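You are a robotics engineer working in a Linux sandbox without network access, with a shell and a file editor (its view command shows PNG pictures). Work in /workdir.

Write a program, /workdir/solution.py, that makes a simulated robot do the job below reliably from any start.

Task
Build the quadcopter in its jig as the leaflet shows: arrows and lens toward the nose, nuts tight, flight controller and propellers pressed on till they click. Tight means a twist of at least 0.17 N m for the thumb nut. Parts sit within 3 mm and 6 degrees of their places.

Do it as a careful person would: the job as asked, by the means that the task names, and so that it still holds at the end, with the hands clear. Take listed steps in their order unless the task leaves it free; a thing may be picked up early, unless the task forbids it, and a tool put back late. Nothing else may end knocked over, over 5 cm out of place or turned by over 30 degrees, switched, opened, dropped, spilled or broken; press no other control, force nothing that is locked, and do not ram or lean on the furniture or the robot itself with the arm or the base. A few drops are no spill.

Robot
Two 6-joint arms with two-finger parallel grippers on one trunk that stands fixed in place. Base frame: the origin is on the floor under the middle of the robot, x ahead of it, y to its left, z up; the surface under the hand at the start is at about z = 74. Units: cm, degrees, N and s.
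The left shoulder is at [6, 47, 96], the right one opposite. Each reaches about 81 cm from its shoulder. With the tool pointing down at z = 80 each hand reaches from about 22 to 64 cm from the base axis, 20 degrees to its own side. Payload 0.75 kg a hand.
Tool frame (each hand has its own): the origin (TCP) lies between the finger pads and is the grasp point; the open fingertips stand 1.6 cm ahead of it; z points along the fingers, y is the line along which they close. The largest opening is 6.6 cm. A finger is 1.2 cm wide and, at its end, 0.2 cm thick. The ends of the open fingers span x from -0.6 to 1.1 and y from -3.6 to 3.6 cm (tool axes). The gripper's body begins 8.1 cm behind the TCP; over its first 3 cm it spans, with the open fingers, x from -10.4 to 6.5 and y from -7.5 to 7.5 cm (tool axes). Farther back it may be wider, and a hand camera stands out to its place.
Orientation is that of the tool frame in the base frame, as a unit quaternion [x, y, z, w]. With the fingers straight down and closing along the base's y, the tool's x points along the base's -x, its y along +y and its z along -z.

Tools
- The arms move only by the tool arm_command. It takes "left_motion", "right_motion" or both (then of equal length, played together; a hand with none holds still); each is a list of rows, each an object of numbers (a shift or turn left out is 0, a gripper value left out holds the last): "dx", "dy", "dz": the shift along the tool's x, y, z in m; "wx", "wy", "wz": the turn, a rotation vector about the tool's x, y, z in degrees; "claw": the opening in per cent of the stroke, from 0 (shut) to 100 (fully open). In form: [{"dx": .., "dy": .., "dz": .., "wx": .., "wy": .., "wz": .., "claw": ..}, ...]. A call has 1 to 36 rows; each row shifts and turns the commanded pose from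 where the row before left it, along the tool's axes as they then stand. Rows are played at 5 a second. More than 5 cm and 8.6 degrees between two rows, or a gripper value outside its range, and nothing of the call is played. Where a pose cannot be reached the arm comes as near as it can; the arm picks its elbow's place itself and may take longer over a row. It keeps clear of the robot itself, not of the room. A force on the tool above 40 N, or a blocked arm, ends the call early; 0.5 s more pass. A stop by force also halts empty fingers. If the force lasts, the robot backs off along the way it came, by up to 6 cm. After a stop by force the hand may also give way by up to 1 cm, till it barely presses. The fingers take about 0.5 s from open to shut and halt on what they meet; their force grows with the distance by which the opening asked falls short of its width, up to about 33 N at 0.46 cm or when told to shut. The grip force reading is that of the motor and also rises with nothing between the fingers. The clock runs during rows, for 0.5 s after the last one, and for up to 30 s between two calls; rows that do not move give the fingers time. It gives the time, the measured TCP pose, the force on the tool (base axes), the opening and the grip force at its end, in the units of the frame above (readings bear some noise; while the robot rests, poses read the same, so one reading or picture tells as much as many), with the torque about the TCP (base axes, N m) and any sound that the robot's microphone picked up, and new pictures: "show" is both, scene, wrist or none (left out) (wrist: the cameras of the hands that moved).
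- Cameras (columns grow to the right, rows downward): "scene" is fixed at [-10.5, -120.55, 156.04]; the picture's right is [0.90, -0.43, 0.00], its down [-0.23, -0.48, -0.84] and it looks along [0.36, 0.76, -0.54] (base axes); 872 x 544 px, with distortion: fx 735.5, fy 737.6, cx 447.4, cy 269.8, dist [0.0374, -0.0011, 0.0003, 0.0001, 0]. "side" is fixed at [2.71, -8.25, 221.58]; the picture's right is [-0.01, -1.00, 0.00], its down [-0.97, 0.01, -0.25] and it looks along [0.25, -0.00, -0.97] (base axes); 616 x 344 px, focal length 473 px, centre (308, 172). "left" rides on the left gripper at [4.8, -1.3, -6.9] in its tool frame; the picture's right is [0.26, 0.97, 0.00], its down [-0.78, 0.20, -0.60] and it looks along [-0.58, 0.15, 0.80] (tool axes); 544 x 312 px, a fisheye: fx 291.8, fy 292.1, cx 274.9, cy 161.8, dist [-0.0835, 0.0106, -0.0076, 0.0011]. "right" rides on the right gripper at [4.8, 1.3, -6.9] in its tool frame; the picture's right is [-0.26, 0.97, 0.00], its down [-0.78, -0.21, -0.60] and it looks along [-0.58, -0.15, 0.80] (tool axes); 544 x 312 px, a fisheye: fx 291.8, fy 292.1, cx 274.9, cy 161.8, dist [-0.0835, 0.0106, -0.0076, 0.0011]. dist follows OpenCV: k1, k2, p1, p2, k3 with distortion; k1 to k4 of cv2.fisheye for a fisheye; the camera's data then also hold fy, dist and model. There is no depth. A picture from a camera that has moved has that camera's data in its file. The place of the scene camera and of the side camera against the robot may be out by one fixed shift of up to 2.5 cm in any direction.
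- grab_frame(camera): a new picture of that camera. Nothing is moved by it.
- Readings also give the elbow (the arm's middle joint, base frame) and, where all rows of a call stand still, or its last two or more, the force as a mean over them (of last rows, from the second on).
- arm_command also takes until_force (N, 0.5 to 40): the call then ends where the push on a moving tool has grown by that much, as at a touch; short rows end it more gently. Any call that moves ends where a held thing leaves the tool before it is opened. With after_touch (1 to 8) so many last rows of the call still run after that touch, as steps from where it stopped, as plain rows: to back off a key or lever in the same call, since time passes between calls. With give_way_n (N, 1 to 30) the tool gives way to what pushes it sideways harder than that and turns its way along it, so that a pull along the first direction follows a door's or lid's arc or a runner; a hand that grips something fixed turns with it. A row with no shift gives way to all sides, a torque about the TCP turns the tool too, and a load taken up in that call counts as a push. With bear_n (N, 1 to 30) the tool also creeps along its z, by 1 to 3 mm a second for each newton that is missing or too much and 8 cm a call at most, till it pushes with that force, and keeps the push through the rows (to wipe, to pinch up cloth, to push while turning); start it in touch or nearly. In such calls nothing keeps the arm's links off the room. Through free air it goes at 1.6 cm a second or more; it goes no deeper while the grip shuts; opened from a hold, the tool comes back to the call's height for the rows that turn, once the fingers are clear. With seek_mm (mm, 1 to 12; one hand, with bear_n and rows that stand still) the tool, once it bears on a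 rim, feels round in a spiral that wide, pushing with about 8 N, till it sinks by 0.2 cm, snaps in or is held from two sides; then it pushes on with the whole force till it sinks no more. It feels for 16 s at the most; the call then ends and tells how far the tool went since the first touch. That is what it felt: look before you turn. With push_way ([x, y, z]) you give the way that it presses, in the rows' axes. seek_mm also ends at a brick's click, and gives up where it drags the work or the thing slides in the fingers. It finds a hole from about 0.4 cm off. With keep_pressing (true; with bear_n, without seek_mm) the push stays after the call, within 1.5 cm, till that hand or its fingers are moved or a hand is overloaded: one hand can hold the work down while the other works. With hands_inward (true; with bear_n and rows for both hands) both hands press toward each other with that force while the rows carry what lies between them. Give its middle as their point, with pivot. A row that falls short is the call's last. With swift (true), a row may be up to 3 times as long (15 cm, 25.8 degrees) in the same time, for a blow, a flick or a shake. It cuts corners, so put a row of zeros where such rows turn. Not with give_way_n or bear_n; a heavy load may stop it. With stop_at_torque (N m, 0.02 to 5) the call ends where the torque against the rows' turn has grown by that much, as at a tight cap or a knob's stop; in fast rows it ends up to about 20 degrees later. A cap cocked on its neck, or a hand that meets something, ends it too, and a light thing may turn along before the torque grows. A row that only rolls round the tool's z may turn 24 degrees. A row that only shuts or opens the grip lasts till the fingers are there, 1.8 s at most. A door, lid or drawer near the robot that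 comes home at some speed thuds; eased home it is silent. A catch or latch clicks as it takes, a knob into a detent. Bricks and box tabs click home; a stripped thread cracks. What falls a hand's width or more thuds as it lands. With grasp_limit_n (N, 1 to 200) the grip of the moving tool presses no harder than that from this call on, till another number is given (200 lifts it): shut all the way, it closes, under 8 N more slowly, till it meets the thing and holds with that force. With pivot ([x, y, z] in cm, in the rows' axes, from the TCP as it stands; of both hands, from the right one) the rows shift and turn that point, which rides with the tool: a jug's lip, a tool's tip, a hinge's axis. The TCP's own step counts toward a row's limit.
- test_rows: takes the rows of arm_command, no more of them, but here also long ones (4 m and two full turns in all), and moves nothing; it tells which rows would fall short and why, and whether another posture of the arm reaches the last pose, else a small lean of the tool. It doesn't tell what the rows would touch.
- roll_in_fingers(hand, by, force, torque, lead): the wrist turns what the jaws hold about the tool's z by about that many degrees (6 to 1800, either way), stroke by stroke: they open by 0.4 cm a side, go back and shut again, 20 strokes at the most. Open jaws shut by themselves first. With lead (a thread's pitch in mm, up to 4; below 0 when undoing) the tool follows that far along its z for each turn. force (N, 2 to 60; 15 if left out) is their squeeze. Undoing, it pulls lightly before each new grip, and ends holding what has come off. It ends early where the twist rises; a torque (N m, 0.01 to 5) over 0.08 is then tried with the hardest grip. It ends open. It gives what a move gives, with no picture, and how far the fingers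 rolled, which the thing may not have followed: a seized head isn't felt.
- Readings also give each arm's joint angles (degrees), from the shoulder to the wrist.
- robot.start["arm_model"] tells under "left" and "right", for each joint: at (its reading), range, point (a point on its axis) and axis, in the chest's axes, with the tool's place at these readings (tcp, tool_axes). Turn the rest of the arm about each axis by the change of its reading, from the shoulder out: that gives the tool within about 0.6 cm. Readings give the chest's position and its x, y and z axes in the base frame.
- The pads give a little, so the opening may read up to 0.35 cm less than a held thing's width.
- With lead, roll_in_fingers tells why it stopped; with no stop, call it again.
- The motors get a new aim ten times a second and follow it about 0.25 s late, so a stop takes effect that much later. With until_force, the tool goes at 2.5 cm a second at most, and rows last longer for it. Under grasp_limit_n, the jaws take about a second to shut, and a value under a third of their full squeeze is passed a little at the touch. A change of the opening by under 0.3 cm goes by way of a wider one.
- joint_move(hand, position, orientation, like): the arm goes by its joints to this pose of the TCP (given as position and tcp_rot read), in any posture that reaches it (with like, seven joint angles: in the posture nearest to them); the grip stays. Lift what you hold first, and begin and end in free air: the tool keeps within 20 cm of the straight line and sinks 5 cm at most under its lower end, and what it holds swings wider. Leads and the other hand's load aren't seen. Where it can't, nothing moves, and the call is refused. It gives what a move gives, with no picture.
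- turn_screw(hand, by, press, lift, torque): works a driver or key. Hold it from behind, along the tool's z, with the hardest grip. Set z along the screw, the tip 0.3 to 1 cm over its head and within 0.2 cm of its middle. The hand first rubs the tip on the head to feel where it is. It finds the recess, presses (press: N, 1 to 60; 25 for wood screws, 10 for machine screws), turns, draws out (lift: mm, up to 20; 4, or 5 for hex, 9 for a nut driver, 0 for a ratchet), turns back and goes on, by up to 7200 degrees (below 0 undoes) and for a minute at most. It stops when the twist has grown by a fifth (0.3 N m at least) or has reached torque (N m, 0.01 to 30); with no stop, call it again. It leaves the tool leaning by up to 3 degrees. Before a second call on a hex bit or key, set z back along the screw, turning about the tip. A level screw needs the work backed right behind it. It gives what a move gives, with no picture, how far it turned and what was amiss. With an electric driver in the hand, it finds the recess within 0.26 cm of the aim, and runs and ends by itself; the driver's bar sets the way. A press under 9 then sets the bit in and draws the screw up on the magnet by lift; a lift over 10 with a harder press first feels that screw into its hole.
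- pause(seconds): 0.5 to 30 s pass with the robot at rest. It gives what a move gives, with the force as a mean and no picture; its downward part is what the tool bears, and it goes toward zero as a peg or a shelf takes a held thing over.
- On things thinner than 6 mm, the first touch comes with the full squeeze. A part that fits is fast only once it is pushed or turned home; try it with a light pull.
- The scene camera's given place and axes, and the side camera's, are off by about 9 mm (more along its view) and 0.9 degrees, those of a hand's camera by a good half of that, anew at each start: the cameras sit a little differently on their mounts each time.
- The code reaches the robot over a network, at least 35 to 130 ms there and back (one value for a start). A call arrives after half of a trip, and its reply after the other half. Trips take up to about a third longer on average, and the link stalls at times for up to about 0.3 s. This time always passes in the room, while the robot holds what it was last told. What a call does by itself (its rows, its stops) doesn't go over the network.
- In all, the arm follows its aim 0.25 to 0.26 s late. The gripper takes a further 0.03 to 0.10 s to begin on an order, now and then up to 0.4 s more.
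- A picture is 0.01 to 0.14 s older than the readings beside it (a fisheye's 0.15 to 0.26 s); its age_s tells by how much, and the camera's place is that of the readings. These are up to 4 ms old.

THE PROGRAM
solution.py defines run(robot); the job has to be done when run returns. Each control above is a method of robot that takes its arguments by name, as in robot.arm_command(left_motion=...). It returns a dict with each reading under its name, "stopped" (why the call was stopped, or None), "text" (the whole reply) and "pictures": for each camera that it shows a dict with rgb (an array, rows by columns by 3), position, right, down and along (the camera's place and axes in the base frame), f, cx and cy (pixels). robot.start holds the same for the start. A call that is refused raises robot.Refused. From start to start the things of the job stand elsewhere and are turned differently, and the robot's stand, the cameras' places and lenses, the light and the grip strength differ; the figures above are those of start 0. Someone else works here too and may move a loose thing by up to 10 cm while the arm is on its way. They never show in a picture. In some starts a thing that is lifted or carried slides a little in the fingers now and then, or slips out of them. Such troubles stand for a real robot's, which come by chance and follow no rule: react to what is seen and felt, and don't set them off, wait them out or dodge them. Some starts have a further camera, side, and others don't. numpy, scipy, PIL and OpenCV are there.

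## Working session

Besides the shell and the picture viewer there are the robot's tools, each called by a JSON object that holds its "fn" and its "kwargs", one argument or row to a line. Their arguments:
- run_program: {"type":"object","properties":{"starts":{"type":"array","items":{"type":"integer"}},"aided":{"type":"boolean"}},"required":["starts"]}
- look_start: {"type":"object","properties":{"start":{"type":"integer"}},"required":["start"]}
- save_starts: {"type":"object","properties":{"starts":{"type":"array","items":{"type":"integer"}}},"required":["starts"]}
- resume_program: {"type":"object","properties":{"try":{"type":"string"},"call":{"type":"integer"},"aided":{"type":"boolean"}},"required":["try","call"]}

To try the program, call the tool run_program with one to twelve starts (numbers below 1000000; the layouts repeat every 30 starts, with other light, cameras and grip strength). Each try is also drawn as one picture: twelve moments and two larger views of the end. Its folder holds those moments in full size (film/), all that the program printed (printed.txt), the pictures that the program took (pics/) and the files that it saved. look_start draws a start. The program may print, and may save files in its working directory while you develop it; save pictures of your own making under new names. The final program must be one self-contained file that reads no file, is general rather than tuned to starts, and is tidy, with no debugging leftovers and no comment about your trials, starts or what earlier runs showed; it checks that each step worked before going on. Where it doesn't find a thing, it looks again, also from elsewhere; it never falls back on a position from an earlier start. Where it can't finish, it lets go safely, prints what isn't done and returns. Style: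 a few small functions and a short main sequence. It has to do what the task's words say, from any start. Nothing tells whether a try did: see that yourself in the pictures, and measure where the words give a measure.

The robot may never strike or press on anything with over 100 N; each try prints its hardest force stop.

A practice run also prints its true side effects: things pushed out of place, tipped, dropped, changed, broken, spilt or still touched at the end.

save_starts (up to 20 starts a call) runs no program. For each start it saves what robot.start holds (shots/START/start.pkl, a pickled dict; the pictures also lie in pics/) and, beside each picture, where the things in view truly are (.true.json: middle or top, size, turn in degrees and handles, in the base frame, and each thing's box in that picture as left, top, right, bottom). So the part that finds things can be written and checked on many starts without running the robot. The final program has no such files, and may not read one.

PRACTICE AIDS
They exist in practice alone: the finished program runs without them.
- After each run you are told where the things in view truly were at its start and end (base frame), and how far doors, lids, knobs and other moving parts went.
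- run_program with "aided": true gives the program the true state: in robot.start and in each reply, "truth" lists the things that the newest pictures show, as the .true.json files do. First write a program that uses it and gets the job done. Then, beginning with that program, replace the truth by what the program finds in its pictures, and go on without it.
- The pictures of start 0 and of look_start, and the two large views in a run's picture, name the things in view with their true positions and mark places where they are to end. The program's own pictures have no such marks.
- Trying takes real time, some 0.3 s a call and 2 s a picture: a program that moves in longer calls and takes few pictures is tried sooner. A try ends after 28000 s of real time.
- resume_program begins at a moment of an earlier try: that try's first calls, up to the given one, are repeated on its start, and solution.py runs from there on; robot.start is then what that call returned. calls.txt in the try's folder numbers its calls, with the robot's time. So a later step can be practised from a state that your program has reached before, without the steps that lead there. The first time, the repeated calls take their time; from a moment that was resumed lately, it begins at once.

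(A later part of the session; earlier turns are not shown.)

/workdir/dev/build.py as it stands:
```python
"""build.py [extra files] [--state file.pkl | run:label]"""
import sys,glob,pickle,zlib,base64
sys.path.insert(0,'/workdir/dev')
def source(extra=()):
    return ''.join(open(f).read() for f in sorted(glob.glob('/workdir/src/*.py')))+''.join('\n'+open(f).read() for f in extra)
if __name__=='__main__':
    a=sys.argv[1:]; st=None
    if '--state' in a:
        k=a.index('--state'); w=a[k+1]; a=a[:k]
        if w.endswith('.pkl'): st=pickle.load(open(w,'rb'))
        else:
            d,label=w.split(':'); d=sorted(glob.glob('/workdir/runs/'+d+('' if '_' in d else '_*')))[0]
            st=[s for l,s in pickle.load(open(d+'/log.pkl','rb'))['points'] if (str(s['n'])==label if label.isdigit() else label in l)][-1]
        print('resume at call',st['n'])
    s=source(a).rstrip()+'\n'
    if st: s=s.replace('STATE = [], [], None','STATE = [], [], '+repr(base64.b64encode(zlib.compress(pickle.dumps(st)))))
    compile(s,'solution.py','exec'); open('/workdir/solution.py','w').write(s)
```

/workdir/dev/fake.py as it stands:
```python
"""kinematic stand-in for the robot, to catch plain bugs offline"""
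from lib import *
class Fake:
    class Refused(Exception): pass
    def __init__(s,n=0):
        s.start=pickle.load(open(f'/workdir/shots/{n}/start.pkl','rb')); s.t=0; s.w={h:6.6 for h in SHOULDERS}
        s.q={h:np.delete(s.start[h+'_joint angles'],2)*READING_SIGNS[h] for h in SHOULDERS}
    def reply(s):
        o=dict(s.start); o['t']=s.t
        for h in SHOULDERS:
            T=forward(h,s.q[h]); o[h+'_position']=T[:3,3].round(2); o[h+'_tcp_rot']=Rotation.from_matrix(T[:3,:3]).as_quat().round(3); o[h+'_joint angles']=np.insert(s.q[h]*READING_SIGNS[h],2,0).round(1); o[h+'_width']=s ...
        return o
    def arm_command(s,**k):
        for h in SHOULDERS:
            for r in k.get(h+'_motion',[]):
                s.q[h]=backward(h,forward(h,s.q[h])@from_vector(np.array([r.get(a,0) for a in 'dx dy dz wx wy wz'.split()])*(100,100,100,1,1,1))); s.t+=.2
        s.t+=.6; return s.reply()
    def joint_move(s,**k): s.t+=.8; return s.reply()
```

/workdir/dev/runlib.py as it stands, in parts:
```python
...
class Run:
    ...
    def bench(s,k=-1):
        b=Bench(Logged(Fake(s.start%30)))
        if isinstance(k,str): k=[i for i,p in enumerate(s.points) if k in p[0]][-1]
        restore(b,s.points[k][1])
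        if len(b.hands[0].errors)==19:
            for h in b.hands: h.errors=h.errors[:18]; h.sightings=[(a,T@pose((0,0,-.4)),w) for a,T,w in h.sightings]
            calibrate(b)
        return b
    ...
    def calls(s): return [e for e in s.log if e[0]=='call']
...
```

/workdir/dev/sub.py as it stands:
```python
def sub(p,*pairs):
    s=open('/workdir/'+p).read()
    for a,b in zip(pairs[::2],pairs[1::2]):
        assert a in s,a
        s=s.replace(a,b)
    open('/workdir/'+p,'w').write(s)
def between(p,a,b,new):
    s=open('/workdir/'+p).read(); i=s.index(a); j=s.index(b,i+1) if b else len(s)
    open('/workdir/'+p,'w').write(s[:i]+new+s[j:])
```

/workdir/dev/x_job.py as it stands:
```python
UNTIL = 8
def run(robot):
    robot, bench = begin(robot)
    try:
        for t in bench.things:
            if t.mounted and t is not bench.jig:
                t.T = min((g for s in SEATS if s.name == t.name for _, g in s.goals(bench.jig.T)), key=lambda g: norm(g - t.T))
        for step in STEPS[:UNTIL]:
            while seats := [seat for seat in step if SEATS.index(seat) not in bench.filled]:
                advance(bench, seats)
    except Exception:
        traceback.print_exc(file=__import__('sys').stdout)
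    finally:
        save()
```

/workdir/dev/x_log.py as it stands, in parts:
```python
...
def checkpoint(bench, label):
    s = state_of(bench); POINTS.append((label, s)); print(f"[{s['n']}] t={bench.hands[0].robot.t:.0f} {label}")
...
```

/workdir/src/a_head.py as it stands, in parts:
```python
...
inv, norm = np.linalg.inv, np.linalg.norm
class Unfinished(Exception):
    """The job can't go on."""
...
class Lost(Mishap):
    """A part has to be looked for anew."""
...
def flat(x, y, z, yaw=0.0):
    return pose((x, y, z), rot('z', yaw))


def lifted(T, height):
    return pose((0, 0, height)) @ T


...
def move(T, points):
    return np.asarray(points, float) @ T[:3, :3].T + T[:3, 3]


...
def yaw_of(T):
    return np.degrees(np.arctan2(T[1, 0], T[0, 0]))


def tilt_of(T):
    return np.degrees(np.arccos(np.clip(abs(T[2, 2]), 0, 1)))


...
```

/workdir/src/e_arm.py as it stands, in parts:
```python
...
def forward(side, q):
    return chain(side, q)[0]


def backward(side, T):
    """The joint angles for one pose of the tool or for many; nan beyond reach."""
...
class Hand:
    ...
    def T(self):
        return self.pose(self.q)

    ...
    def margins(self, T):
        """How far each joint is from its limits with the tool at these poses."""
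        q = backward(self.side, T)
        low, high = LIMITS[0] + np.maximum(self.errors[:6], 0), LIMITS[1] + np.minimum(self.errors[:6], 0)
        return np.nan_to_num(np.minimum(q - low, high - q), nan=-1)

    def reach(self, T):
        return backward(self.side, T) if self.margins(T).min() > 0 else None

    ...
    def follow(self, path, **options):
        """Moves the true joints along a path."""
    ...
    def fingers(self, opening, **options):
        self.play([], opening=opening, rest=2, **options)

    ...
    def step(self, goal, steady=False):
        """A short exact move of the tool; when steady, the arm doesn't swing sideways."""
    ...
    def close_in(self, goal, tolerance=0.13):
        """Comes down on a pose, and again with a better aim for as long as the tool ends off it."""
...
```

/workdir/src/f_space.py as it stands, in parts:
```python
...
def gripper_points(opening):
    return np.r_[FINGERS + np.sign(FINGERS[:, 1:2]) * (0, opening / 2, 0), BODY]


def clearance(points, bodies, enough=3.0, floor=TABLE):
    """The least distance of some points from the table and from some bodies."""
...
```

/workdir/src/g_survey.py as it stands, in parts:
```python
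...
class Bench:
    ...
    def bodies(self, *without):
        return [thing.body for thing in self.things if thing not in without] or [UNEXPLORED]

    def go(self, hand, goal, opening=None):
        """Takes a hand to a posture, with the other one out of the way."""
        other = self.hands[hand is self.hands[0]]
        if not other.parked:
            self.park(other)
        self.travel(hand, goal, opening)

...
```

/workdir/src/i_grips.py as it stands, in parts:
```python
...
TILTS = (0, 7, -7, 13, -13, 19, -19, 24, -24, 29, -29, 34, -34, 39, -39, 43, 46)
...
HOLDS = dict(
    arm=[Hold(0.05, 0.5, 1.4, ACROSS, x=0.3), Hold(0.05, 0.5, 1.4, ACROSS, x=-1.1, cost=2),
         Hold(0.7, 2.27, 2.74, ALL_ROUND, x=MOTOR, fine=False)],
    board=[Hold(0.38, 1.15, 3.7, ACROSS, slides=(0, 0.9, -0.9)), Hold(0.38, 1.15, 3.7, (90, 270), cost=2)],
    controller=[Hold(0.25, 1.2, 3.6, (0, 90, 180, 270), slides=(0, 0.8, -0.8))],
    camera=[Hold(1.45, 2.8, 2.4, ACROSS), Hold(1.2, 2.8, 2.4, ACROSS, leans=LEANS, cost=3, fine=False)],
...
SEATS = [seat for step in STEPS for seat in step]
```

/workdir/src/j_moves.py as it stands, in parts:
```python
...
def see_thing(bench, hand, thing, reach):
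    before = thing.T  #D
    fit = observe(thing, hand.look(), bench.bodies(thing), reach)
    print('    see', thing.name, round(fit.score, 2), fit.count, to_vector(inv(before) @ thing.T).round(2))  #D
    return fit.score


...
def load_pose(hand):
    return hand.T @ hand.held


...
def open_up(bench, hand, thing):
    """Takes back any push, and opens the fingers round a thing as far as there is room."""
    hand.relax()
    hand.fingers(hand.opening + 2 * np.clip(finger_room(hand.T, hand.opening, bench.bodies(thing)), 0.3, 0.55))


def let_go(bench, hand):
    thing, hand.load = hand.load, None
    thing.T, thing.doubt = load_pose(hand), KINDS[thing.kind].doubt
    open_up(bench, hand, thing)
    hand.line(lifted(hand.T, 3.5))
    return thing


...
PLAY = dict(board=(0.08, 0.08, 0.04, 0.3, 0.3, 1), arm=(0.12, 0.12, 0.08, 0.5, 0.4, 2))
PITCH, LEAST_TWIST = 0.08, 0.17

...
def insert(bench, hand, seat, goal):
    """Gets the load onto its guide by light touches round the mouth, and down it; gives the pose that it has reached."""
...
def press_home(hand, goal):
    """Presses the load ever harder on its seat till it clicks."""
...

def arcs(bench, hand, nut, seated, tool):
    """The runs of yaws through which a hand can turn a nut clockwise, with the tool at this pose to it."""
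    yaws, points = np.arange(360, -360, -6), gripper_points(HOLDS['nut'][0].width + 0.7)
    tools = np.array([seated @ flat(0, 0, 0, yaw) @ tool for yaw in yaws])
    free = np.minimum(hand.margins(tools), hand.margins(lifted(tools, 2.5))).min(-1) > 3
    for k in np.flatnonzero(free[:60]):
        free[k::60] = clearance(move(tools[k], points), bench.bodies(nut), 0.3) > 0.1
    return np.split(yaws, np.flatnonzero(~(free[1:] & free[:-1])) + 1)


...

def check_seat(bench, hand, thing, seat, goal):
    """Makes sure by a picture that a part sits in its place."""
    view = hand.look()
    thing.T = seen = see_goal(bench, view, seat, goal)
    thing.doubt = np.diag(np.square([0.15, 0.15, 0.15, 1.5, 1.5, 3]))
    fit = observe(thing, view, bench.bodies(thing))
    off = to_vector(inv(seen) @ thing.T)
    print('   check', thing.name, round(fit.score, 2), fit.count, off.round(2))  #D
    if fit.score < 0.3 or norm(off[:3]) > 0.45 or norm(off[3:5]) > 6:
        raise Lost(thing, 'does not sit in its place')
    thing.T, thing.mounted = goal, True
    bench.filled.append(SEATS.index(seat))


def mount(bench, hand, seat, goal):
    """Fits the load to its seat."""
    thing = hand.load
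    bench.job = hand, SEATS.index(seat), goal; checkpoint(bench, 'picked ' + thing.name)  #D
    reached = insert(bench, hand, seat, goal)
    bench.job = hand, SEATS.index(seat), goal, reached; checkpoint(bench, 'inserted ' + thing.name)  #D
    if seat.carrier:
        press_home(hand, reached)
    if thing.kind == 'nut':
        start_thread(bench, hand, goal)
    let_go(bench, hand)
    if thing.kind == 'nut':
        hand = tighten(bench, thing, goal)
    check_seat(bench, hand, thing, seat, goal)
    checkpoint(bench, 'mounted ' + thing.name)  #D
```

View /workdir/runs/024_start0/film.png

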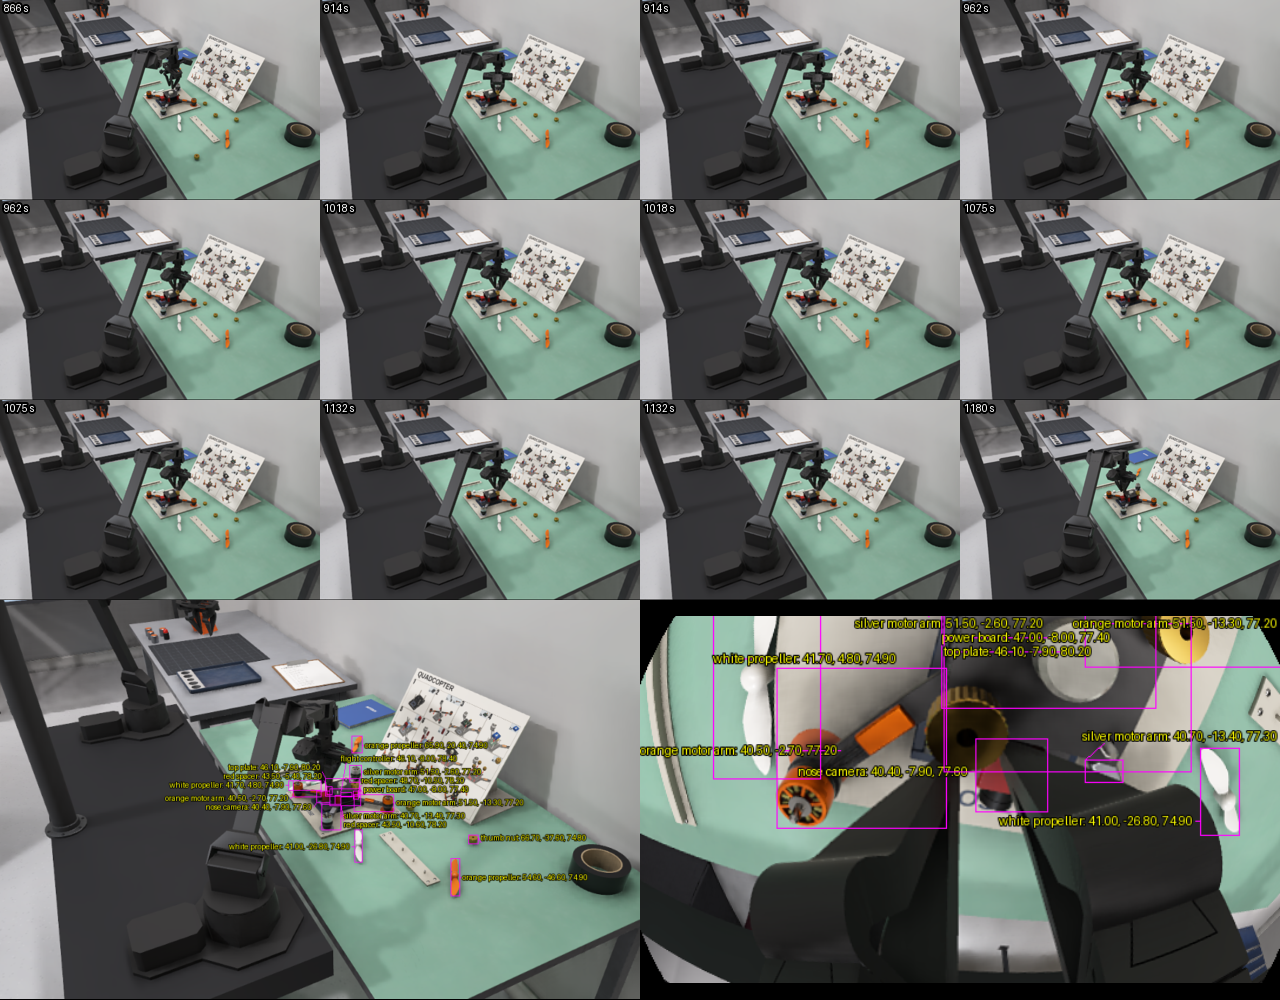

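```bash
cd /workdir; cat > dev/calls.py <<'E'
import sys; sys.path.insert(0,'/workdir/dev')
from runlib import *
r=Run(sys.argv[1]); lo,hi=int(sys.argv[2]),int(sys.argv[3]); plays={e[1]:e for e in r.log if e[0]=='play'}
for c in r.calls():
    if lo<=c[1]<=hi:
        s=c[3].get('hand') or ('left' if 'left_motion' in c[3] else 'right'); o=c[4]
        if c[2]=='joint_move': aim=np.array(c[3]['position'])
        elif c[1] in plays: aim=forward(s,plays[c[1]][3]['aim'])[:3,3]
        else: aim=np.full(3,np.nan)
        print(c[1],c[2][:5],s[0],len(c[3].get(s+'_motion',[])),'%.1f'%o['t'],o[s+'_position'],'aim-pos',(aim-o[s+'_position']).round(2),'q6',o[s+'_joint angles'][-1],'F',o[s+'_contact_force'],'M',o[s+'_wrist_torque'],'w',o[s+'_width'],o.get('heard') or '',o['stopped'] or '')
E
python3 dev/calls.py 024 781 806; python3 dev/calls.py 024 939 941
```

```text
781 joint r 0 892.6 [48.76, -10.83, 83.26] aim-pos [ 0.62 -0.01  2.37] q6 42.8 F [10.3, 7.9, -1.5] M [0.05, 0.0, -0.07] w 2.06  
782 joint r 0 893.4 [48.88, -10.93, 82.26] aim-pos [0.18 0.08 0.45] q6 42.6 F [2.0, 1.4, 3.1] M [-0.11, 0.11, 0.0] w 2.06  
783 joint r 0 894.2 [48.88, -10.92, 82.25] aim-pos [0.14 0.12 0.29] q6 42.6 F [-4.4, -4.3, 4.7] M [-0.19, -0.09, -0.05] w 2.06  
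784 arm_c r 35 901.9 [48.39, -10.96, 82.19] aim-pos [0.59 0.21 2.19] q6 -160.4 F [9.3, 8.8, -1.3] M [-0.02, 0.11, -0.18] w 2.06  
785 arm_c r 36 909.7 [48.91, -10.86, 82.11] aim-pos [nan nan nan] q6 48.8 F [9.8, 7.9, -2.4] M [-0.09, 0.09, 0.05] w 2.04  
786 arm_c r 19 914.0 [48.49, -11.13, 82.12] aim-pos [0.26 0.65 2.19] q6 162.6 F [10.5, 6.4, -1.0] M [0.05, 0.12, 0.07] w 2.04  
787 joint r 0 914.8 [48.49, -11.13, 82.12] aim-pos [0.46 0.37 1.63] q6 162.7 F [6.3, 4.0, 0.9] M [-0.04, 0.21, 0.01] w 2.04  
788 arm_c r 2 916.0 [48.46, -11.24, 82.12] aim-pos [0.49 0.48 1.63] q6 162.7 F [-4.4, -4.7, -0.7] M [0.11, 0.0, 0.01] w 3.15  
789 arm_c r 4 917.4 [48.39, -11.21, 85.6] aim-pos [0.44 0.68 2.7 ] q6 162.9 F [0.0, -0.4, -3.1] M [0.03, -0.05, 0.09] w 3.15  
790 arm_c r 36 927.2 [48.51, -10.86, 88.03] aim-pos [nan nan nan] q6 -120.9 F [6.9, 5.3, -2.6] M [-0.01, 0.04, -0.04] w 3.15  
791 arm_c r 7 929.2 [48.43, -10.84, 84.02] aim-pos [0.01 0.21 0.54] q6 -160.7 F [1.1, 0.6, 1.9] M [-0.03, 0.02, -0.08] w 3.15  
792 joint r 0 930.0 [48.37, -10.88, 83.88] aim-pos [0.07 0.25 0.68] q6 -160.9 F [2.7, 1.9, 2.1] M [-0.06, 0.04, -0.06] w 3.15  
793 arm_c r 1 930.7 [48.36, -10.88, 83.86] aim-pos [0.08 0.25 0.7 ] q6 -160.9 F [1.1, 2.3, 2.2] M [-0.04, 0.04, -0.07] w 3.15  
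794 joint r 0 931.5 [48.4, -10.95, 83.02] aim-pos [ 0.31 -0.09  0.62] q6 -160.6 F [1.3, 0.4, 2.4] M [-0.11, 0.01, 0.07] w 3.15  
795 joint r 0 932.3 [48.43, -10.93, 82.2] aim-pos [ 0.29 -0.11  0.54] q6 -160.9 F [1.1, 0.9, 1.7] M [-0.1, 0.04, -0.04] w 3.15  
796 arm_c r 2 933.5 [48.46, -10.96, 82.17] aim-pos [ 0.26 -0.08  0.57] q6 -160.9 F [0.7, 1.0, 4.6] M [0.05, 0.07, -0.01] w 2.07  
797 arm_c r 7 935.5 [48.41, -10.83, 82.17] aim-pos [0.22 0.52 0.84] q6 -118.9 F [-6.7, -5.6, 2.1] M [0.09, -0.04, 0.09] w 2.07  
798 arm_c r 7 937.4 [48.51, -10.7, 82.14] aim-pos [0.24 0.55 0.87] q6 -76.6 F [-9.9, -8.4, 2.8] M [0.11, -0.01, 0.05] w 2.07  
799 arm_c r 6 939.3 [48.66, -10.66, 82.14] aim-pos [0.56 0.19 0.86] q6 -40.8 F [-2.0, -2.3, 2.6] M [-0.14, 0.15, 0.13] w 2.07  
800 arm_c r 6 941.1 [48.77, -10.7, 82.14] aim-pos [0.61 0.16 0.86] q6 -4.8 F [-8.8, -6.8, 1.7] M [0.13, 0.02, 0.06] w 2.07  
801 arm_c r 6 942.8 [48.84, -10.84, 82.13] aim-pos [0.71 0.21 2.19] q6 30.8 F [5.6, 5.3, -3.4] M [0.12, 0.03, 0.06] w 2.06  
802 arm_c r 6 944.6 [48.85, -10.95, 82.13] aim-pos [0.72 0.1  2.17] q6 66.6 F [2.1, 3.0, -2.7] M [0.18, -0.13, 0.09] w 2.06  
803 arm_c r 6 946.4 [48.77, -11.02, 82.12] aim-pos [0.68 0.04 2.16] q6 102.4 F [8.3, 7.1, -1.5] M [0.08, -0.07, 0.08] w 2.06  
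804 joint r 0 947.2 [48.77, -11.02, 82.11] aim-pos [0.45 0.37 1.66] q6 102.5 F [5.0, 3.5, 0.6] M [-0.04, 0.01, -0.03] w 2.06  
805 arm_c r 2 948.3 [48.74, -11.16, 82.13] aim-pos [0.48 0.51 1.64] q6 102.5 F [-5.0, -4.5, -0.3] M [0.08, 0.0, 0.05] w 3.16  
806 joint r 0 949.2 [48.69, -11.15, 83.87] aim-pos [0.68 0.51 2.75] q6 102.5 F [-0.9, -0.6, -3.5] M [0.09, -0.02, 0.0] w 3.16  
939 joint r 0 1171.2 [43.74, -5.7, 82.13] aim-pos [0.14 0.12 0.47] q6 50.7 F [1.9, 2.7, 6.6] M [-0.04, 0.08, -0.01] w 2.06  
940 joint r 0 1172.0 [43.75, -5.7, 82.12] aim-pos [0.08 0.17 0.31] q6 50.7 F [2.0, 3.0, 8.5] M [-0.12, 0.13, -0.01] w 2.06  
941 arm_c r 36 1179.9 [41.99, -6.37, 82.11] aim-pos [nan nan nan] q6 -158.7 F [-12.1, -11.3, 7.5] M [0.08, -0.36, -0.33] w 1.36  
```

```bash
cd /workdir; python3 - <<'E'
import sys; sys.path.insert(0,'dev')
from sub import *
between('src/j_moves.py','def arcs(','def check_seat','''def longest_arc(bench, hand, nut, seated, tool):
    """The longest run of yaws through which a hand can turn a nut clockwise, with the tool at this pose to it."""
    yaws, points = np.arange(360, -360, -6), gripper_points(NUT_WIDTH + 0.7)
    tools = np.array([seated @ flat(0, 0, 0, yaw) @ tool for yaw in yaws])
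    free = np.minimum(hand.margins(tools), hand.margins(lifted(tools, 2.5))).min(-1) > 3
    for k in np.flatnonzero(free[:60]):
        free[k::60] = clearance(move(tools[k], points), bench.bodies(nut), 0.3) > 0.1
    yaws = max(np.split(yaws, np.flatnonzero(~(free[1:] & free[:-1])) + 1), key=len)
    return yaws[len(yaws) // 12:][:45] if len(yaws) > 1 else np.zeros(1)


def turn(hand, axis, tool, yaws):
    """Turns what the fingers hold through some yaws, following its thread; gives the twist at the end."""
    hand.follow(backward(hand.side, np.array([axis @ flat(0, 0, PITCH * yaw / 360, yaw) @ tool for yaw in yaws])))
    way = hand.T[:3, 2]
    return np.dot(hand.reply[f'{hand.side}_wrist_torque'], way) / way[2]


def start_nut(bench, hand, seat, goal):
    """Puts a nut on its post and turns it till its thread has caught."""
    yaws = longest_arc(bench, hand, hand.load, goal, inv(hand.held))
    goal = goal @ flat(0, 0, 0, yaws[0])
    insert(bench, hand, seat, goal)
    turn(hand, lifted(flat(*load_pose(hand)[:3, 3], yaw_of(goal)), -0.2), inv(hand.held), yaws - yaws[0])


def tighten(bench, nut, seated):
    """Screws a nut down stroke by stroke, till the twist has risen and stays up while the pads slip."""
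    ways = [(hand, tool, longest_arc(bench, hand, nut, seated, tool))
            for hand in bench.hands for tool in (HOLDS['nut'][0].tool(0, tilt, 0, 0) for tilt in TILTS if abs(tilt) < 40)]
    hand, tool, yaws = max(ways, key=lambda way: np.log(len(way[2])) - tilt_of(way[1]) / 35)
    pieces, strokes, rises = np.array_split(yaws[1:], len(yaws) // 7 + 1), [], []
    print('   strokes', hand.side, round(tilt_of(tool)), yaws[0] - yaws[-1])  #D
    nut.T = lifted(seated, 0.42)
    while len(strokes) * (yaws[0] - yaws[-1]) < 9 * 360:
        start = flat(0, 0, 0, yaws[0]) @ tool
        bench.go(hand, hand.reach(lifted(seated @ start, 2.3)), NUT_WIDTH + 1)
        nut.T, nut.doubt = flat(*nut.T[:3, 3], yaw_of(seated)), np.diag(np.square([0.1, 0.1, 0.05, 0.1, 0.1, 0.01]))
        if see_thing(bench, hand, nut, 14) < 0.3:
            raise Lost(nut, 'has come off its post')
        axis = flat(*nut.T[:2, 3], max(nut.T[2, 3], seated[2, 3]), yaw_of(seated))
        hand.close_in(axis @ start, 0.2)
        hand.fingers(0)
        axis, twists = lifted(axis, -0.1 - PITCH * yaws[0] / 360), []
        for k, piece in enumerate(pieces):
            twists.append(turn(hand, axis, tool, piece))
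            rises.append(twists[k] - np.median(strokes, 0)[k] if len(strokes) > 1 else 0)
            if tight := len(rises) > 3 and min(rises[-3:]) > 0.1 and max(rises[-3:]) > LEAST_TWIST:
                break
        print('    stroke', len(strokes), 'z %.2f' % (nut.T[2, 3] - seated[2, 3]), np.round(twists, 2), np.round(rises[-len(twists):], 2), hand.opening)  #D
        open_up(bench, hand, nut)
        hand.step(lifted(hand.T, 1.8))
        if tight:
            return hand
        strokes.append(twists)
        nut.T = lifted(nut.T, max(PITCH * (yaws[-1] - yaws[0]) / 360, seated[2, 3] - nut.T[2, 3]))
    raise Unfinished('a nut does not come tight')


''')
between('src/j_moves.py',"    reached = insert(bench, hand, seat, goal)\n","    let_go(bench, hand)\n    if thing.kind","""    if thing.kind == 'nut':
        start_nut(bench, hand, seat, goal)
    else:
        reached = insert(bench, hand, seat, goal)
        bench.job = hand, SEATS.index(seat), goal, reached; checkpoint(bench, 'inserted ' + thing.name)  #D
        if seat.carrier:
            press_home(hand, reached)
""")
sub('src/j_moves.py',"PITCH, LEAST_TWIST = 0.08, 0.17","PITCH, LEAST_TWIST, NUT_WIDTH = 0.08, 0.17, HOLDS['nut'][0].width")
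E
python3 dev/build.py dev/x_log.py dev/x_job.py --state 024:915
```

```text
resume at call 915
```

{"fn": "resume_program", "kwargs": {
  "try": "024_start0",
  "call": 915
}}

```text
start 0: the program ran to its end; ended at 2251 s after 750 calls; force stops 0; side effects: none; picture: runs/025_start0/film.png
truly, at the start (base frame, cm): orange motor arm middle [38.1, 34.8, 75.8], turned 149.0 degrees; silver motor arm middle [30.1, 16.3, 76.3], turned 80.0 degrees; orange motor arm middle [36.8, 18.7, 76.3], turned 94.0 degrees; silver motor arm middle [48.6, 27.8, 75.8], turned -101.0 degrees; power board middle [28.4, -36.1, 74.8], turned 180.0 degrees; nose camera middle [64.3, -47.7, 75.4], turned -128.0 degrees; red spacer middle [29.1, -14.6, 75.3], turned 91.0 degrees; red spacer middle [46.9, -24.5, 75.3], turned 97.0 degrees; red spacer middle [61.3, -4.8, 75.3], turned -32.0 degrees; red spacer middle [31.6, -46.4, 75.3], turned 108.0 degrees; top plate middle [47.4, -60.9, 74.7], turned 50.0 degrees; orange propeller middle [65.9, 20.4, 74.9], turned 138.0 degrees; white propeller middle [41.0, -26.8, 74.9], turned -26.0 degrees; orange propeller middle [54.6, -46.6, 74.9], turned 142.0 degrees; white propeller middle [41.7, 4.8, 74.9], turned 90.0 degrees; flight controller middle [33.2, -23.6, 74.6], turned 28.0 degrees
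truly, at the end (base frame, cm): orange motor arm middle [51.4, -13.4, 77.1], turned -45.0 degrees; silver motor arm middle [51.5, -2.7, 77.1], turned 44.0 degrees; orange motor arm middle [40.5, -2.7, 77.1], turned 137.0 degrees; silver motor arm middle [40.6, -13.4, 77.1], turned -135.0 degrees; power board middle [47.0, -8.1, 77.4], turned -90.0 degrees; nose camera middle [40.3, -7.9, 77.5], turned -91.0 degrees; red spacer middle [48.6, -10.7, 78.1], turned -164.0 degrees; red spacer middle [43.5, -5.4, 78.1], turned -159.0 degrees; red spacer middle [43.4, -10.6, 78.1], turned 125.0 degrees; top plate middle [46.1, -8.1, 80.1], turned 0.0 degrees; orange propeller middle [36.9, 0.8, 79.5], turned 137.0 degrees; white propeller middle [37.1, -17.0, 79.5], turned -135.0 degrees; orange propeller middle [54.9, -17.0, 79.5], turned 135.0 degrees; white propeller middle [55.1, 0.8, 79.5], turned 44.0 degrees; flight controller middle [46.1, -8.1, 78.4], turned -91.0 degrees; thumb nut middle [48.6, -5.4, 80.5], turned -1.0 degrees
189 inserted white propeller
    jig 0.75 398 [ 0.07 -0.04  0.04  0.03  0.08  0.02]
    carrier 0.73 111 [-0.05 -0.07 -0.    0.02  0.06 -0.49]
   check white propeller 0.83 160 [ 0.06  0.01  0.27  0.7  -0.57 -0.65]
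[1615] t=2194 mounted white propeller
  relay orange propeller [66.1 20.1] 11.5 left 23 [42.  8. 74.  0.  0.  0.]
    see orange propeller 0.92 251 [ 0.37  0.26 -0.11 -1.61  0.18  0.19]
    see orange propeller 0.93 255 [-0.01 -0.08 -0.15 -0.53  0.46 -0.2 ]
    miss [ 0.4  0.1 -0.5]
    see orange propeller 0.8 391 [ 0.01 -0.02 -0.09  0.05  0.04 -0.1 ]
    opening 1.5 held [-0.05  0.05 -0.05  0.14 -0.01 -0.02]
    load [0.03, 0.45, 0.5] 253 [-0.03 -0.   -0.04 -0.34 -0.61 -2.15]
    load [0.43, 0.47, 0.45] 242 [-0. -0. -0. -0. -0. -0.]
    lower 0.20 [0.7 0.3 2.6] [-2.1, 1.6, 7.7]
    see orange propeller 0.87 198 [ 0.14 -0.23 -0.04 -0.78 -0.03 -0.06]
  mount orange propeller [42.2  7.8] 0.0 left 0 [-9.   9.   4.4  0.   0.  45. ]
    see orange propeller 0.92 222 [-0.24 -0.11  0.04  0.74  0.59  0.04]
    see orange propeller 0.89 298 [-0.01 -0.03 -0.09  0.64 -0.29 -0.03]
    miss [-0.2  0.1 -0.1]
    see orange propeller 0.84 347 [-0.01  0.01 -0.03 -0.15  0.05  0.06]
    opening 1.5 held [ 0.   -0.    0.01 -0.19 -0.02  0.17]
    load [0.56, 0.87] 221 [ 0.01 -0.04 -0.01 -0.16  0.24  0.12]
[1646] t=2233 picked orange propeller
    load [0.81, 0.81] 198 [-0.  0. -0.  0.  0.  0.]
    jig 0.72 630 [ 0.09  0.04 -0.03 -0.07  0.05 -0.12]
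    carrier 0.53 389 [ 0.02  0.03 -0.03 -0.07  0.07  1.71]
    lower 0.35 [1.5 0.6 0.3] [1.0, -0.7, 3.3]
    load [0.74, 0.75] 190 [ 0.  0. -0.  0.  0.  0.]
    jig 0.72 615 [ 0.06  0.05 -0.03 -0.07  0.08 -0.05]
    carrier 0.61 386 [ 0.    0.01 -0.05 -0.06  0.16  1.63]
    lower 0.35 [ 0.5 -0.2  0.3] [-1.1, 1.5, 2.3]
    load [0.79, 0.77] 193 [-0.  0. -0.  0.  0.  0.]
    jig 0.71 622 [ 0.04  0.02  0.02 -0.09  0.04 -0.03]
    carrier 0.63 390 [-0.03 -0.01 -0.05 -0.05  0.1   1.62]
    lower -0.35 [ 0.5 -1.5  7.1] [-5.2, 7.0, 8.6]
   mouth lies deeper by -0.34
    lower -0.37 [0.3 0.  0.6] [0.7, -1.8, 2.8]
    lower -0.70 [ 0.5 -0.2  0.3] [1.0, -1.2, 2.4]
    HEARD snap
    lower -1.41 [ 0.5 -0.1  4.6] [-0.3, 0.9, 6.8]
   attempt 0 offset [-0.7 -0.1] depth 0.95
[1661] t=2247 inserted orange propeller
    jig 0.75 576 [ 0.02  0.05  0.01 -0.04  0.09 -0.03]
    carrier 0.57 373 [-0.03  0.01 -0.04 -0.09  0.11  1.63]
   check orange propeller 0.8 259 [-0.03 -0.04  0.35  0.27 -0.48 -0.16]
[1665] t=2251 mounted orange propeller
```

```bash
cd /workdir; grep -v -e 'see nut' -e miss -e lower -e ' jig ' runs/025*/printed.txt | head -150
```

```text
  mount nut [ 60.3 -30.2] 0.0 right 0 [-2.6  2.6  5.7  0.   0.   0. ]
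    opening 2.06 held [-0.   -0.04  0.    0.39 -0.3  -0.06]
    load [0.43, 0.5, 0.51] 125 [-0.    0.03  0.    0.05  0.22  0.01]
[926] t=1158 picked nut
    load [0.72, 0.73] 125 [ 0.  0.  0.  0. -0. -0.]
    load [0.74, 0.75] 125 [ 0.  0.  0.  0. -0. -0.]
    load [0.72, 0.73] 125 [ 0.  0.  0.  0. -0. -0.]
   mouth lies deeper by 0.06
   attempt 0 offset [-0.9 -0.3] depth 0.24
   strokes right 0 264
    stroke 0 z 0.47 [0.13 0.04 0.08 0.12 0.06 0.05 0.1 ] [0 0 0 0 0 0 0] 2.04
    stroke 1 z 0.44 [0.07 0.07 0.01 0.09 0.11 0.1  0.07] [0 0 0 0 0 0 0] 2.06
    stroke 2 z 0.37 [0.08 0.07 0.1  0.11 0.05 0.14 0.08] [-0.02  0.02  0.06  0.   -0.03  0.06 -0.01] 2.07
    stroke 3 z 0.35 [0.07 0.1  0.12 0.13 0.13 0.08 0.05] [-0.01  0.03  0.04  0.02  0.07 -0.02 -0.03] 2.07
    stroke 4 z 0.30 [0.12 0.07 0.1  0.05 0.07 0.1  0.09] [ 0.04 -0.    0.01 -0.07 -0.01  0.01  0.01] 2.04
    stroke 5 z 0.25 [0.05 0.09 0.09 0.1  0.09 0.04 0.1 ] [-0.03  0.02 -0.01 -0.01  0.02 -0.06  0.02] 2.06
    stroke 6 z 0.20 [0.07 0.06 0.07 0.11 0.08 0.1  0.09] [-0.01 -0.01 -0.02  0.   -0.    0.01  0.01] 2.07
    stroke 7 z 0.14 [0.19 0.13 0.36 0.24 0.2 ] [0.12 0.06 0.27 0.13 0.12] 2.07
   check nut 0.66 154 [-0.06  0.04  0.07  0.23 -0.14 -0.06]
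[1072] t=1418 mounted nut
  mount nut [ 67.  -37.8] 2.2 right 13 [2.6 2.6 5.7 0.  0.  0. ]
    opening 2.07 held [ 0.16 -0.04  0.01 -0.07 -0.69 -0.1 ]
    load [0.66, 0.81] 117 [-0.05  0.02  0.03  0.02 -0.24 -0.  ]
[1083] t=1430 picked nut
    load [0.72, 0.73] 117 [ 0. -0.  0.  0.  0.  0.]
    load [0.76, 0.77] 117 [ 0. -0.  0.  0. -0. -0.]
    load [0.76, 0.77] 117 [ 0. -0.  0.  0. -0. -0.]
   mouth lies deeper by 0.02
   attempt 0 offset [-0.1 -0.4] depth 0.23
   strokes right 7 126
    stroke 0 z 0.47 [0.06 0.07 0.08 0.03] [0 0 0 0] 2.04
    stroke 1 z 0.48 [0.07 0.08 0.08 0.06] [0 0 0 0] 2.06
    stroke 2 z 0.47 [0.06 0.07 0.06 0.07] [-0.01 -0.   -0.02  0.02] 2.07
    stroke 3 z 0.46 [0.05 0.01 0.05 0.05] [-0.02 -0.06 -0.03 -0.01] 2.07
    stroke 4 z 0.43 [0.07 0.03 0.06 0.07] [ 0.01 -0.03 -0.01  0.01] 2.07
    stroke 5 z 0.42 [0.08 0.09 0.09 0.09] [0.02 0.03 0.02 0.02] 2.04
    stroke 6 z 0.40 [0.09 0.04 0.09 0.09] [ 0.03 -0.02  0.02  0.02] 2.04
    stroke 7 z 0.38 [0.04 0.07 0.04 0.05] [-0.03  0.   -0.04 -0.02] 2.06
    stroke 8 z 0.36 [0.08 0.04 0.04 0.06] [ 0.02 -0.03 -0.03 -0.  ] 2.07
    stroke 9 z 0.33 [0.06 0.03 0.11 0.06] [-0.01 -0.03  0.05 -0.  ] 2.07
    stroke 10 z 0.29 [0.02 0.09 0.08 0.11] [-0.04  0.03  0.01  0.05] 2.06
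    stroke 11 z 0.27 [0.06 0.03 0.05 0.11] [ 0.   -0.04 -0.03  0.04] 2.04
    stroke 12 z 0.25 [0.05 0.05 0.1  0.06] [-0.01 -0.    0.03 -0.  ] 2.06
    stroke 13 z 0.21 [0.06 0.04 0.05 0.05] [-0.01 -0.02 -0.03 -0.01] 2.07
    stroke 14 z 0.17 [0.07 0.07 0.07 0.13] [ 0.01  0.02 -0.    0.06] 2.07
    stroke 15 z 0.16 [0.07 0.07 0.03 0.08] [ 0.    0.02 -0.04  0.02] 2.06
    stroke 16 z 0.13 [0.23 0.35 0.36] [0.17 0.29 0.29] 2.07
   check nut 0.77 156 [-0.05  0.01  0.01 -0.    0.    0.19]
[1326] t=1775 mounted nut
  mount nut [ 61.3 -18.9] 2.2 right 13 [-2.6 -2.6  5.7  0.   0.   0. ]
    opening 2.07 held [ 0.19  0.05  0.13  0.44 -0.5  -0.11]
    load [0.73, 0.85] 117 [-0.05  0.02  0.04  0.06 -0.31 -0.03]
[1337] t=1786 picked nut
    load [0.58, 0.61] 117 [-0. -0. -0.  0. -0.  0.]
    load [0.55, 0.58] 117 [-0. -0. -0.  0. -0.  0.]
    load [0.57, 0.61] 117 [ 0.  0.  0.  0. -0. -0.]
   mouth lies deeper by 0.01
   attempt 0 offset [-0.4 -0.2] depth 0.01
   attempt 1 offset [-0.6  0. ] depth -0.01
   attempt 2 offset [-0.3 -0.7] depth 0.01
   attempt 3 offset [-0.   0.2] depth -0.01
   attempt 4 offset [-1.  -0.3] depth 0.23
   strokes right 0 264
    stroke 0 z 0.45 [0.07 0.07 0.08 0.07 0.04 0.07 0.13] [0 0 0 0 0 0 0] 2.07
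    stroke 1 z 0.43 [0.03 0.1  0.09 0.13 0.04 0.09 0.06] [0 0 0 0 0 0 0] 2.07
    stroke 2 z 0.40 [0.08 0.08 0.07 0.11 0.08 0.1  0.05] [ 0.03 -0.01 -0.02  0.01  0.04  0.02 -0.05] 2.04
    stroke 3 z 0.34 [0.09 0.09 0.09 0.08 0.09 0.06 0.12] [ 0.02  0.01  0.01 -0.03  0.05 -0.03  0.06] 2.04
    stroke 4 z 0.30 [0.1  0.07 0.08 0.06 0.04 0.09 0.13] [ 0.03 -0.02 -0.01 -0.03 -0.02  0.01  0.04] 2.06
    stroke 5 z 0.25 [0.06 0.07 0.08 0.11 0.1  0.08 0.12] [-0.02 -0.01 -0.    0.03  0.06 -0.01 -0.  ] 2.07
    stroke 6 z 0.20 [0.04 0.07 0.11 0.13 0.09 0.05 0.09] [-0.04 -0.01  0.03  0.03  0.03 -0.03 -0.03] 2.07
    stroke 7 z 0.16 [0.11 0.26 0.15 0.17 0.32 0.34 0.27] [0.04 0.19 0.07 0.06 0.24 0.26 0.15] 1.79
   check nut 0.78 164 [-0.05  0.05  0.02 -0.14  0.11 -0.05]
[1494] t=2058 mounted nut
  mount white propeller [ 41.2 -26.9] 0.0 right 0 [ -9.   -9.    4.4   0.    0.  -45. ]
    see white propeller 0.93 232 [-0.08 -0.09  0.21  1.61 -0.17 -0.13]
    see white propeller 0.92 297 [-0.08  0.02  0.03  1.12  0.72 -0.07]
    see white propeller 0.85 336 [ 0.02  0.01 -0.04  0.34  0.04 -0.05]
    opening 1.5 held [ 0.03 -0.05  0.    0.43 -0.04 -0.21]
    load [0.17, 0.88] 240 [-0.01  0.06  0.02 -0.12 -0.25  0.13]
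[1505] t=2073 picked white propeller
    load [0.87, 0.88] 191 [0. 0. 0. 0. 0. 0.]
    carrier 0.68 332 [-0.07  0.05 -0.06  0.01  0.06  0.69]
    load [0.85, 0.84] 199 [ 0. -0. -0.  0.  0.  0.]
    carrier 0.68 355 [-0.04  0.04 -0.04  0.01  0.11  0.75]
    load [0.84, 0.86] 200 [ 0. -0.  0.  0.  0.  0.]
    carrier 0.69 353 [-0.05  0.05 -0.04 -0.    0.11  0.7 ]
   mouth lies deeper by -0.35
    HEARD snap
   attempt 0 offset [-0.6 -0.7] depth 0.97
[1520] t=2090 inserted white propeller
    carrier 0.66 353 [-0.05  0.03 -0.04  0.02  0.07  0.72]
   check white propeller 0.83 177 [ 0.01  0.02  0.29  0.42 -0.65 -0.11]
[1524] t=2094 mounted white propeller
  mount orange propeller [ 54.9 -46.6] 0.0 right 0 [ 9.  -9.   4.4  0.   0.  45. ]
    see orange propeller 0.92 241 [-0.1  -0.06  0.17  1.03 -1.29  0.43]
    see orange propeller 0.92 286 [-0.11  0.    0.07  0.31  0.78  0.04]
    see orange propeller 0.9 328 [ 0.   -0.01 -0.06  0.11 -0.3  -0.08]
    opening 1.5 held [ 0.04 -0.02 -0.05 -0.02 -0.35 -0.11]
    load [0.23, 0.89] 231 [-0.01  0.06 -0.   -0.22 -0.02  0.02]
[1535] t=2107 picked orange propeller
    load [0.78, 0.77] 217 [ 0. -0.  0.  0.  0. -0.]
    carrier 0.6 332 [-0.06  0.06 -0.01  0.04  0.05 -0.26]
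    load [0.77, 0.78] 216 [ 0. -0.  0.  0.  0. -0.]
    carrier 0.58 354 [-0.03  0.07 -0.02 -0.03  0.1  -0.28]
    load [0.78, 0.78] 215 [ 0. -0. -0.  0.  0. -0.]
    carrier 0.6 349 [-0.06  0.07 -0.02  0.01  0.06 -0.26]
   mouth lies deeper by -0.38
   attempt 0 offset [-0.4  0.2] depth -0.02
    HEARD snap
   attempt 1 offset [-0.7  0.5] depth 0.98
[1552] t=2123 inserted orange propeller
    carrier 0.59 341 [-0.    0.06 -0.02 -0.    0.09 -0.61]
   check orange propeller 0.75 253 [-0.03  0.04  0.31 -0.27 -0.93  0.34]
[1556] t=2127 mounted orange propeller
  relay white propeller [41.9  4.7] 7.1 left 7 [46.  8. 74.  0.  0.  0.]
    see white propeller 0.85 244 [ 0.09 -0.    0.25  0.65  1.14  0.24]
    see white propeller 0.83 320 [-0.08  0.    0.03  0.61  0.39 -0.07]
    see white propeller 0.8 359 [ 0.03 -0.02 -0.05  0.34 -0.01  0.07]
    opening 1.51 held [-0.07  0.12 -0.18  0.66  0.31 -0.02]
    load [0.35, 0.8] 253 [ 0.01 -0.    0.03 -0.22 -0.08  1.11]
    load [0.82, 0.82] 253 [ 0. -0.  0. -0.  0.  0.]
    see white propeller 0.92 264 [-0.07  0.07  0.09  0.23  0.82 -0.44]
  mount white propeller [46.   7.9] 4.8 left 29 [  9.    9.    4.4   0.    0.  -45. ]
    see white propeller 0.92 177 [-0.26  0.02 -0.02  0.91 -0.22  0.  ]
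    see white propeller 0.9 223 [ 0.06 -0.05 -0.09 -0.27 -0.09  0.05]
    see white propeller 0.86 298 [ 0.1   0.02 -0.12 -0.11 -0.22 -0.09]
    opening 1.5 held [ 0.14 -0.03 -0.06 -0.26 -0.57 -0.17]
    load [0.27, 0.89] 203 [-0.   -0.05 -0.01  0.18 -0.02 -0.08]
[1596] t=2174 picked white propeller
    load [0.78, 0.81] 172 [ 0. -0.  0. -0. -0. -0.]
    carrier 0.64 339 [-0.03 -0.05 -0.02 -0.12  0.05 -0.85]
    load [0.75, 0.79] 175 [ 0. -0.  0. -0. -0. -0.]
    carrier 0.62 417 [-0.   -0.   -0.   -0.17 -0.01 -0.89]
    load [0.74, 0.77] 174 [ 0. -0.  0. -0. -0. -0.]
    carrier 0.63 419 [-0.01 -0.01 -0.01 -0.19  0.01 -0.94]
   mouth lies deeper by -0.28
    HEARD snap
   attempt 0 offset [-0.2 -0. ] depth 0.95
[1611] t=2189 inserted white propeller
    carrier 0.73 111 [-0.05 -0.07 -0.    0.02  0.06 -0.49]
   check white propeller 0.83 160 [ 0.06  0.01  0.27  0.7  -0.57 -0.65]
[1615] t=2194 mounted white propeller
  relay orange propeller [66.1 20.1] 11.5 left 23 [42.  8. 74.  0.  0.  0.]
    see orange propeller 0.92 251 [ 0.37  0.26 -0.11 -1.61  0.18  0.19]
    see orange propeller 0.93 255 [-0.01 -0.08 -0.15 -0.53  0.46 -0.2 ]
    see orange propeller 0.8 391 [ 0.01 -0.02 -0.09  0.05  0.04 -0.1 ]
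    opening 1.5 held [-0.05  0.05 -0.05  0.14 -0.01 -0.02]
    load [0.03, 0.45, 0.5] 253 [-0.03 -0.   -0.04 -0.34 -0.61 -2.15]
    load [0.43, 0.47, 0.45] 242 [-0. -0. -0. -0. -0. -0.]
    see orange propeller 0.87 198 [ 0.14 -0.23 -0.04 -0.78 -0.03 -0.06]
```

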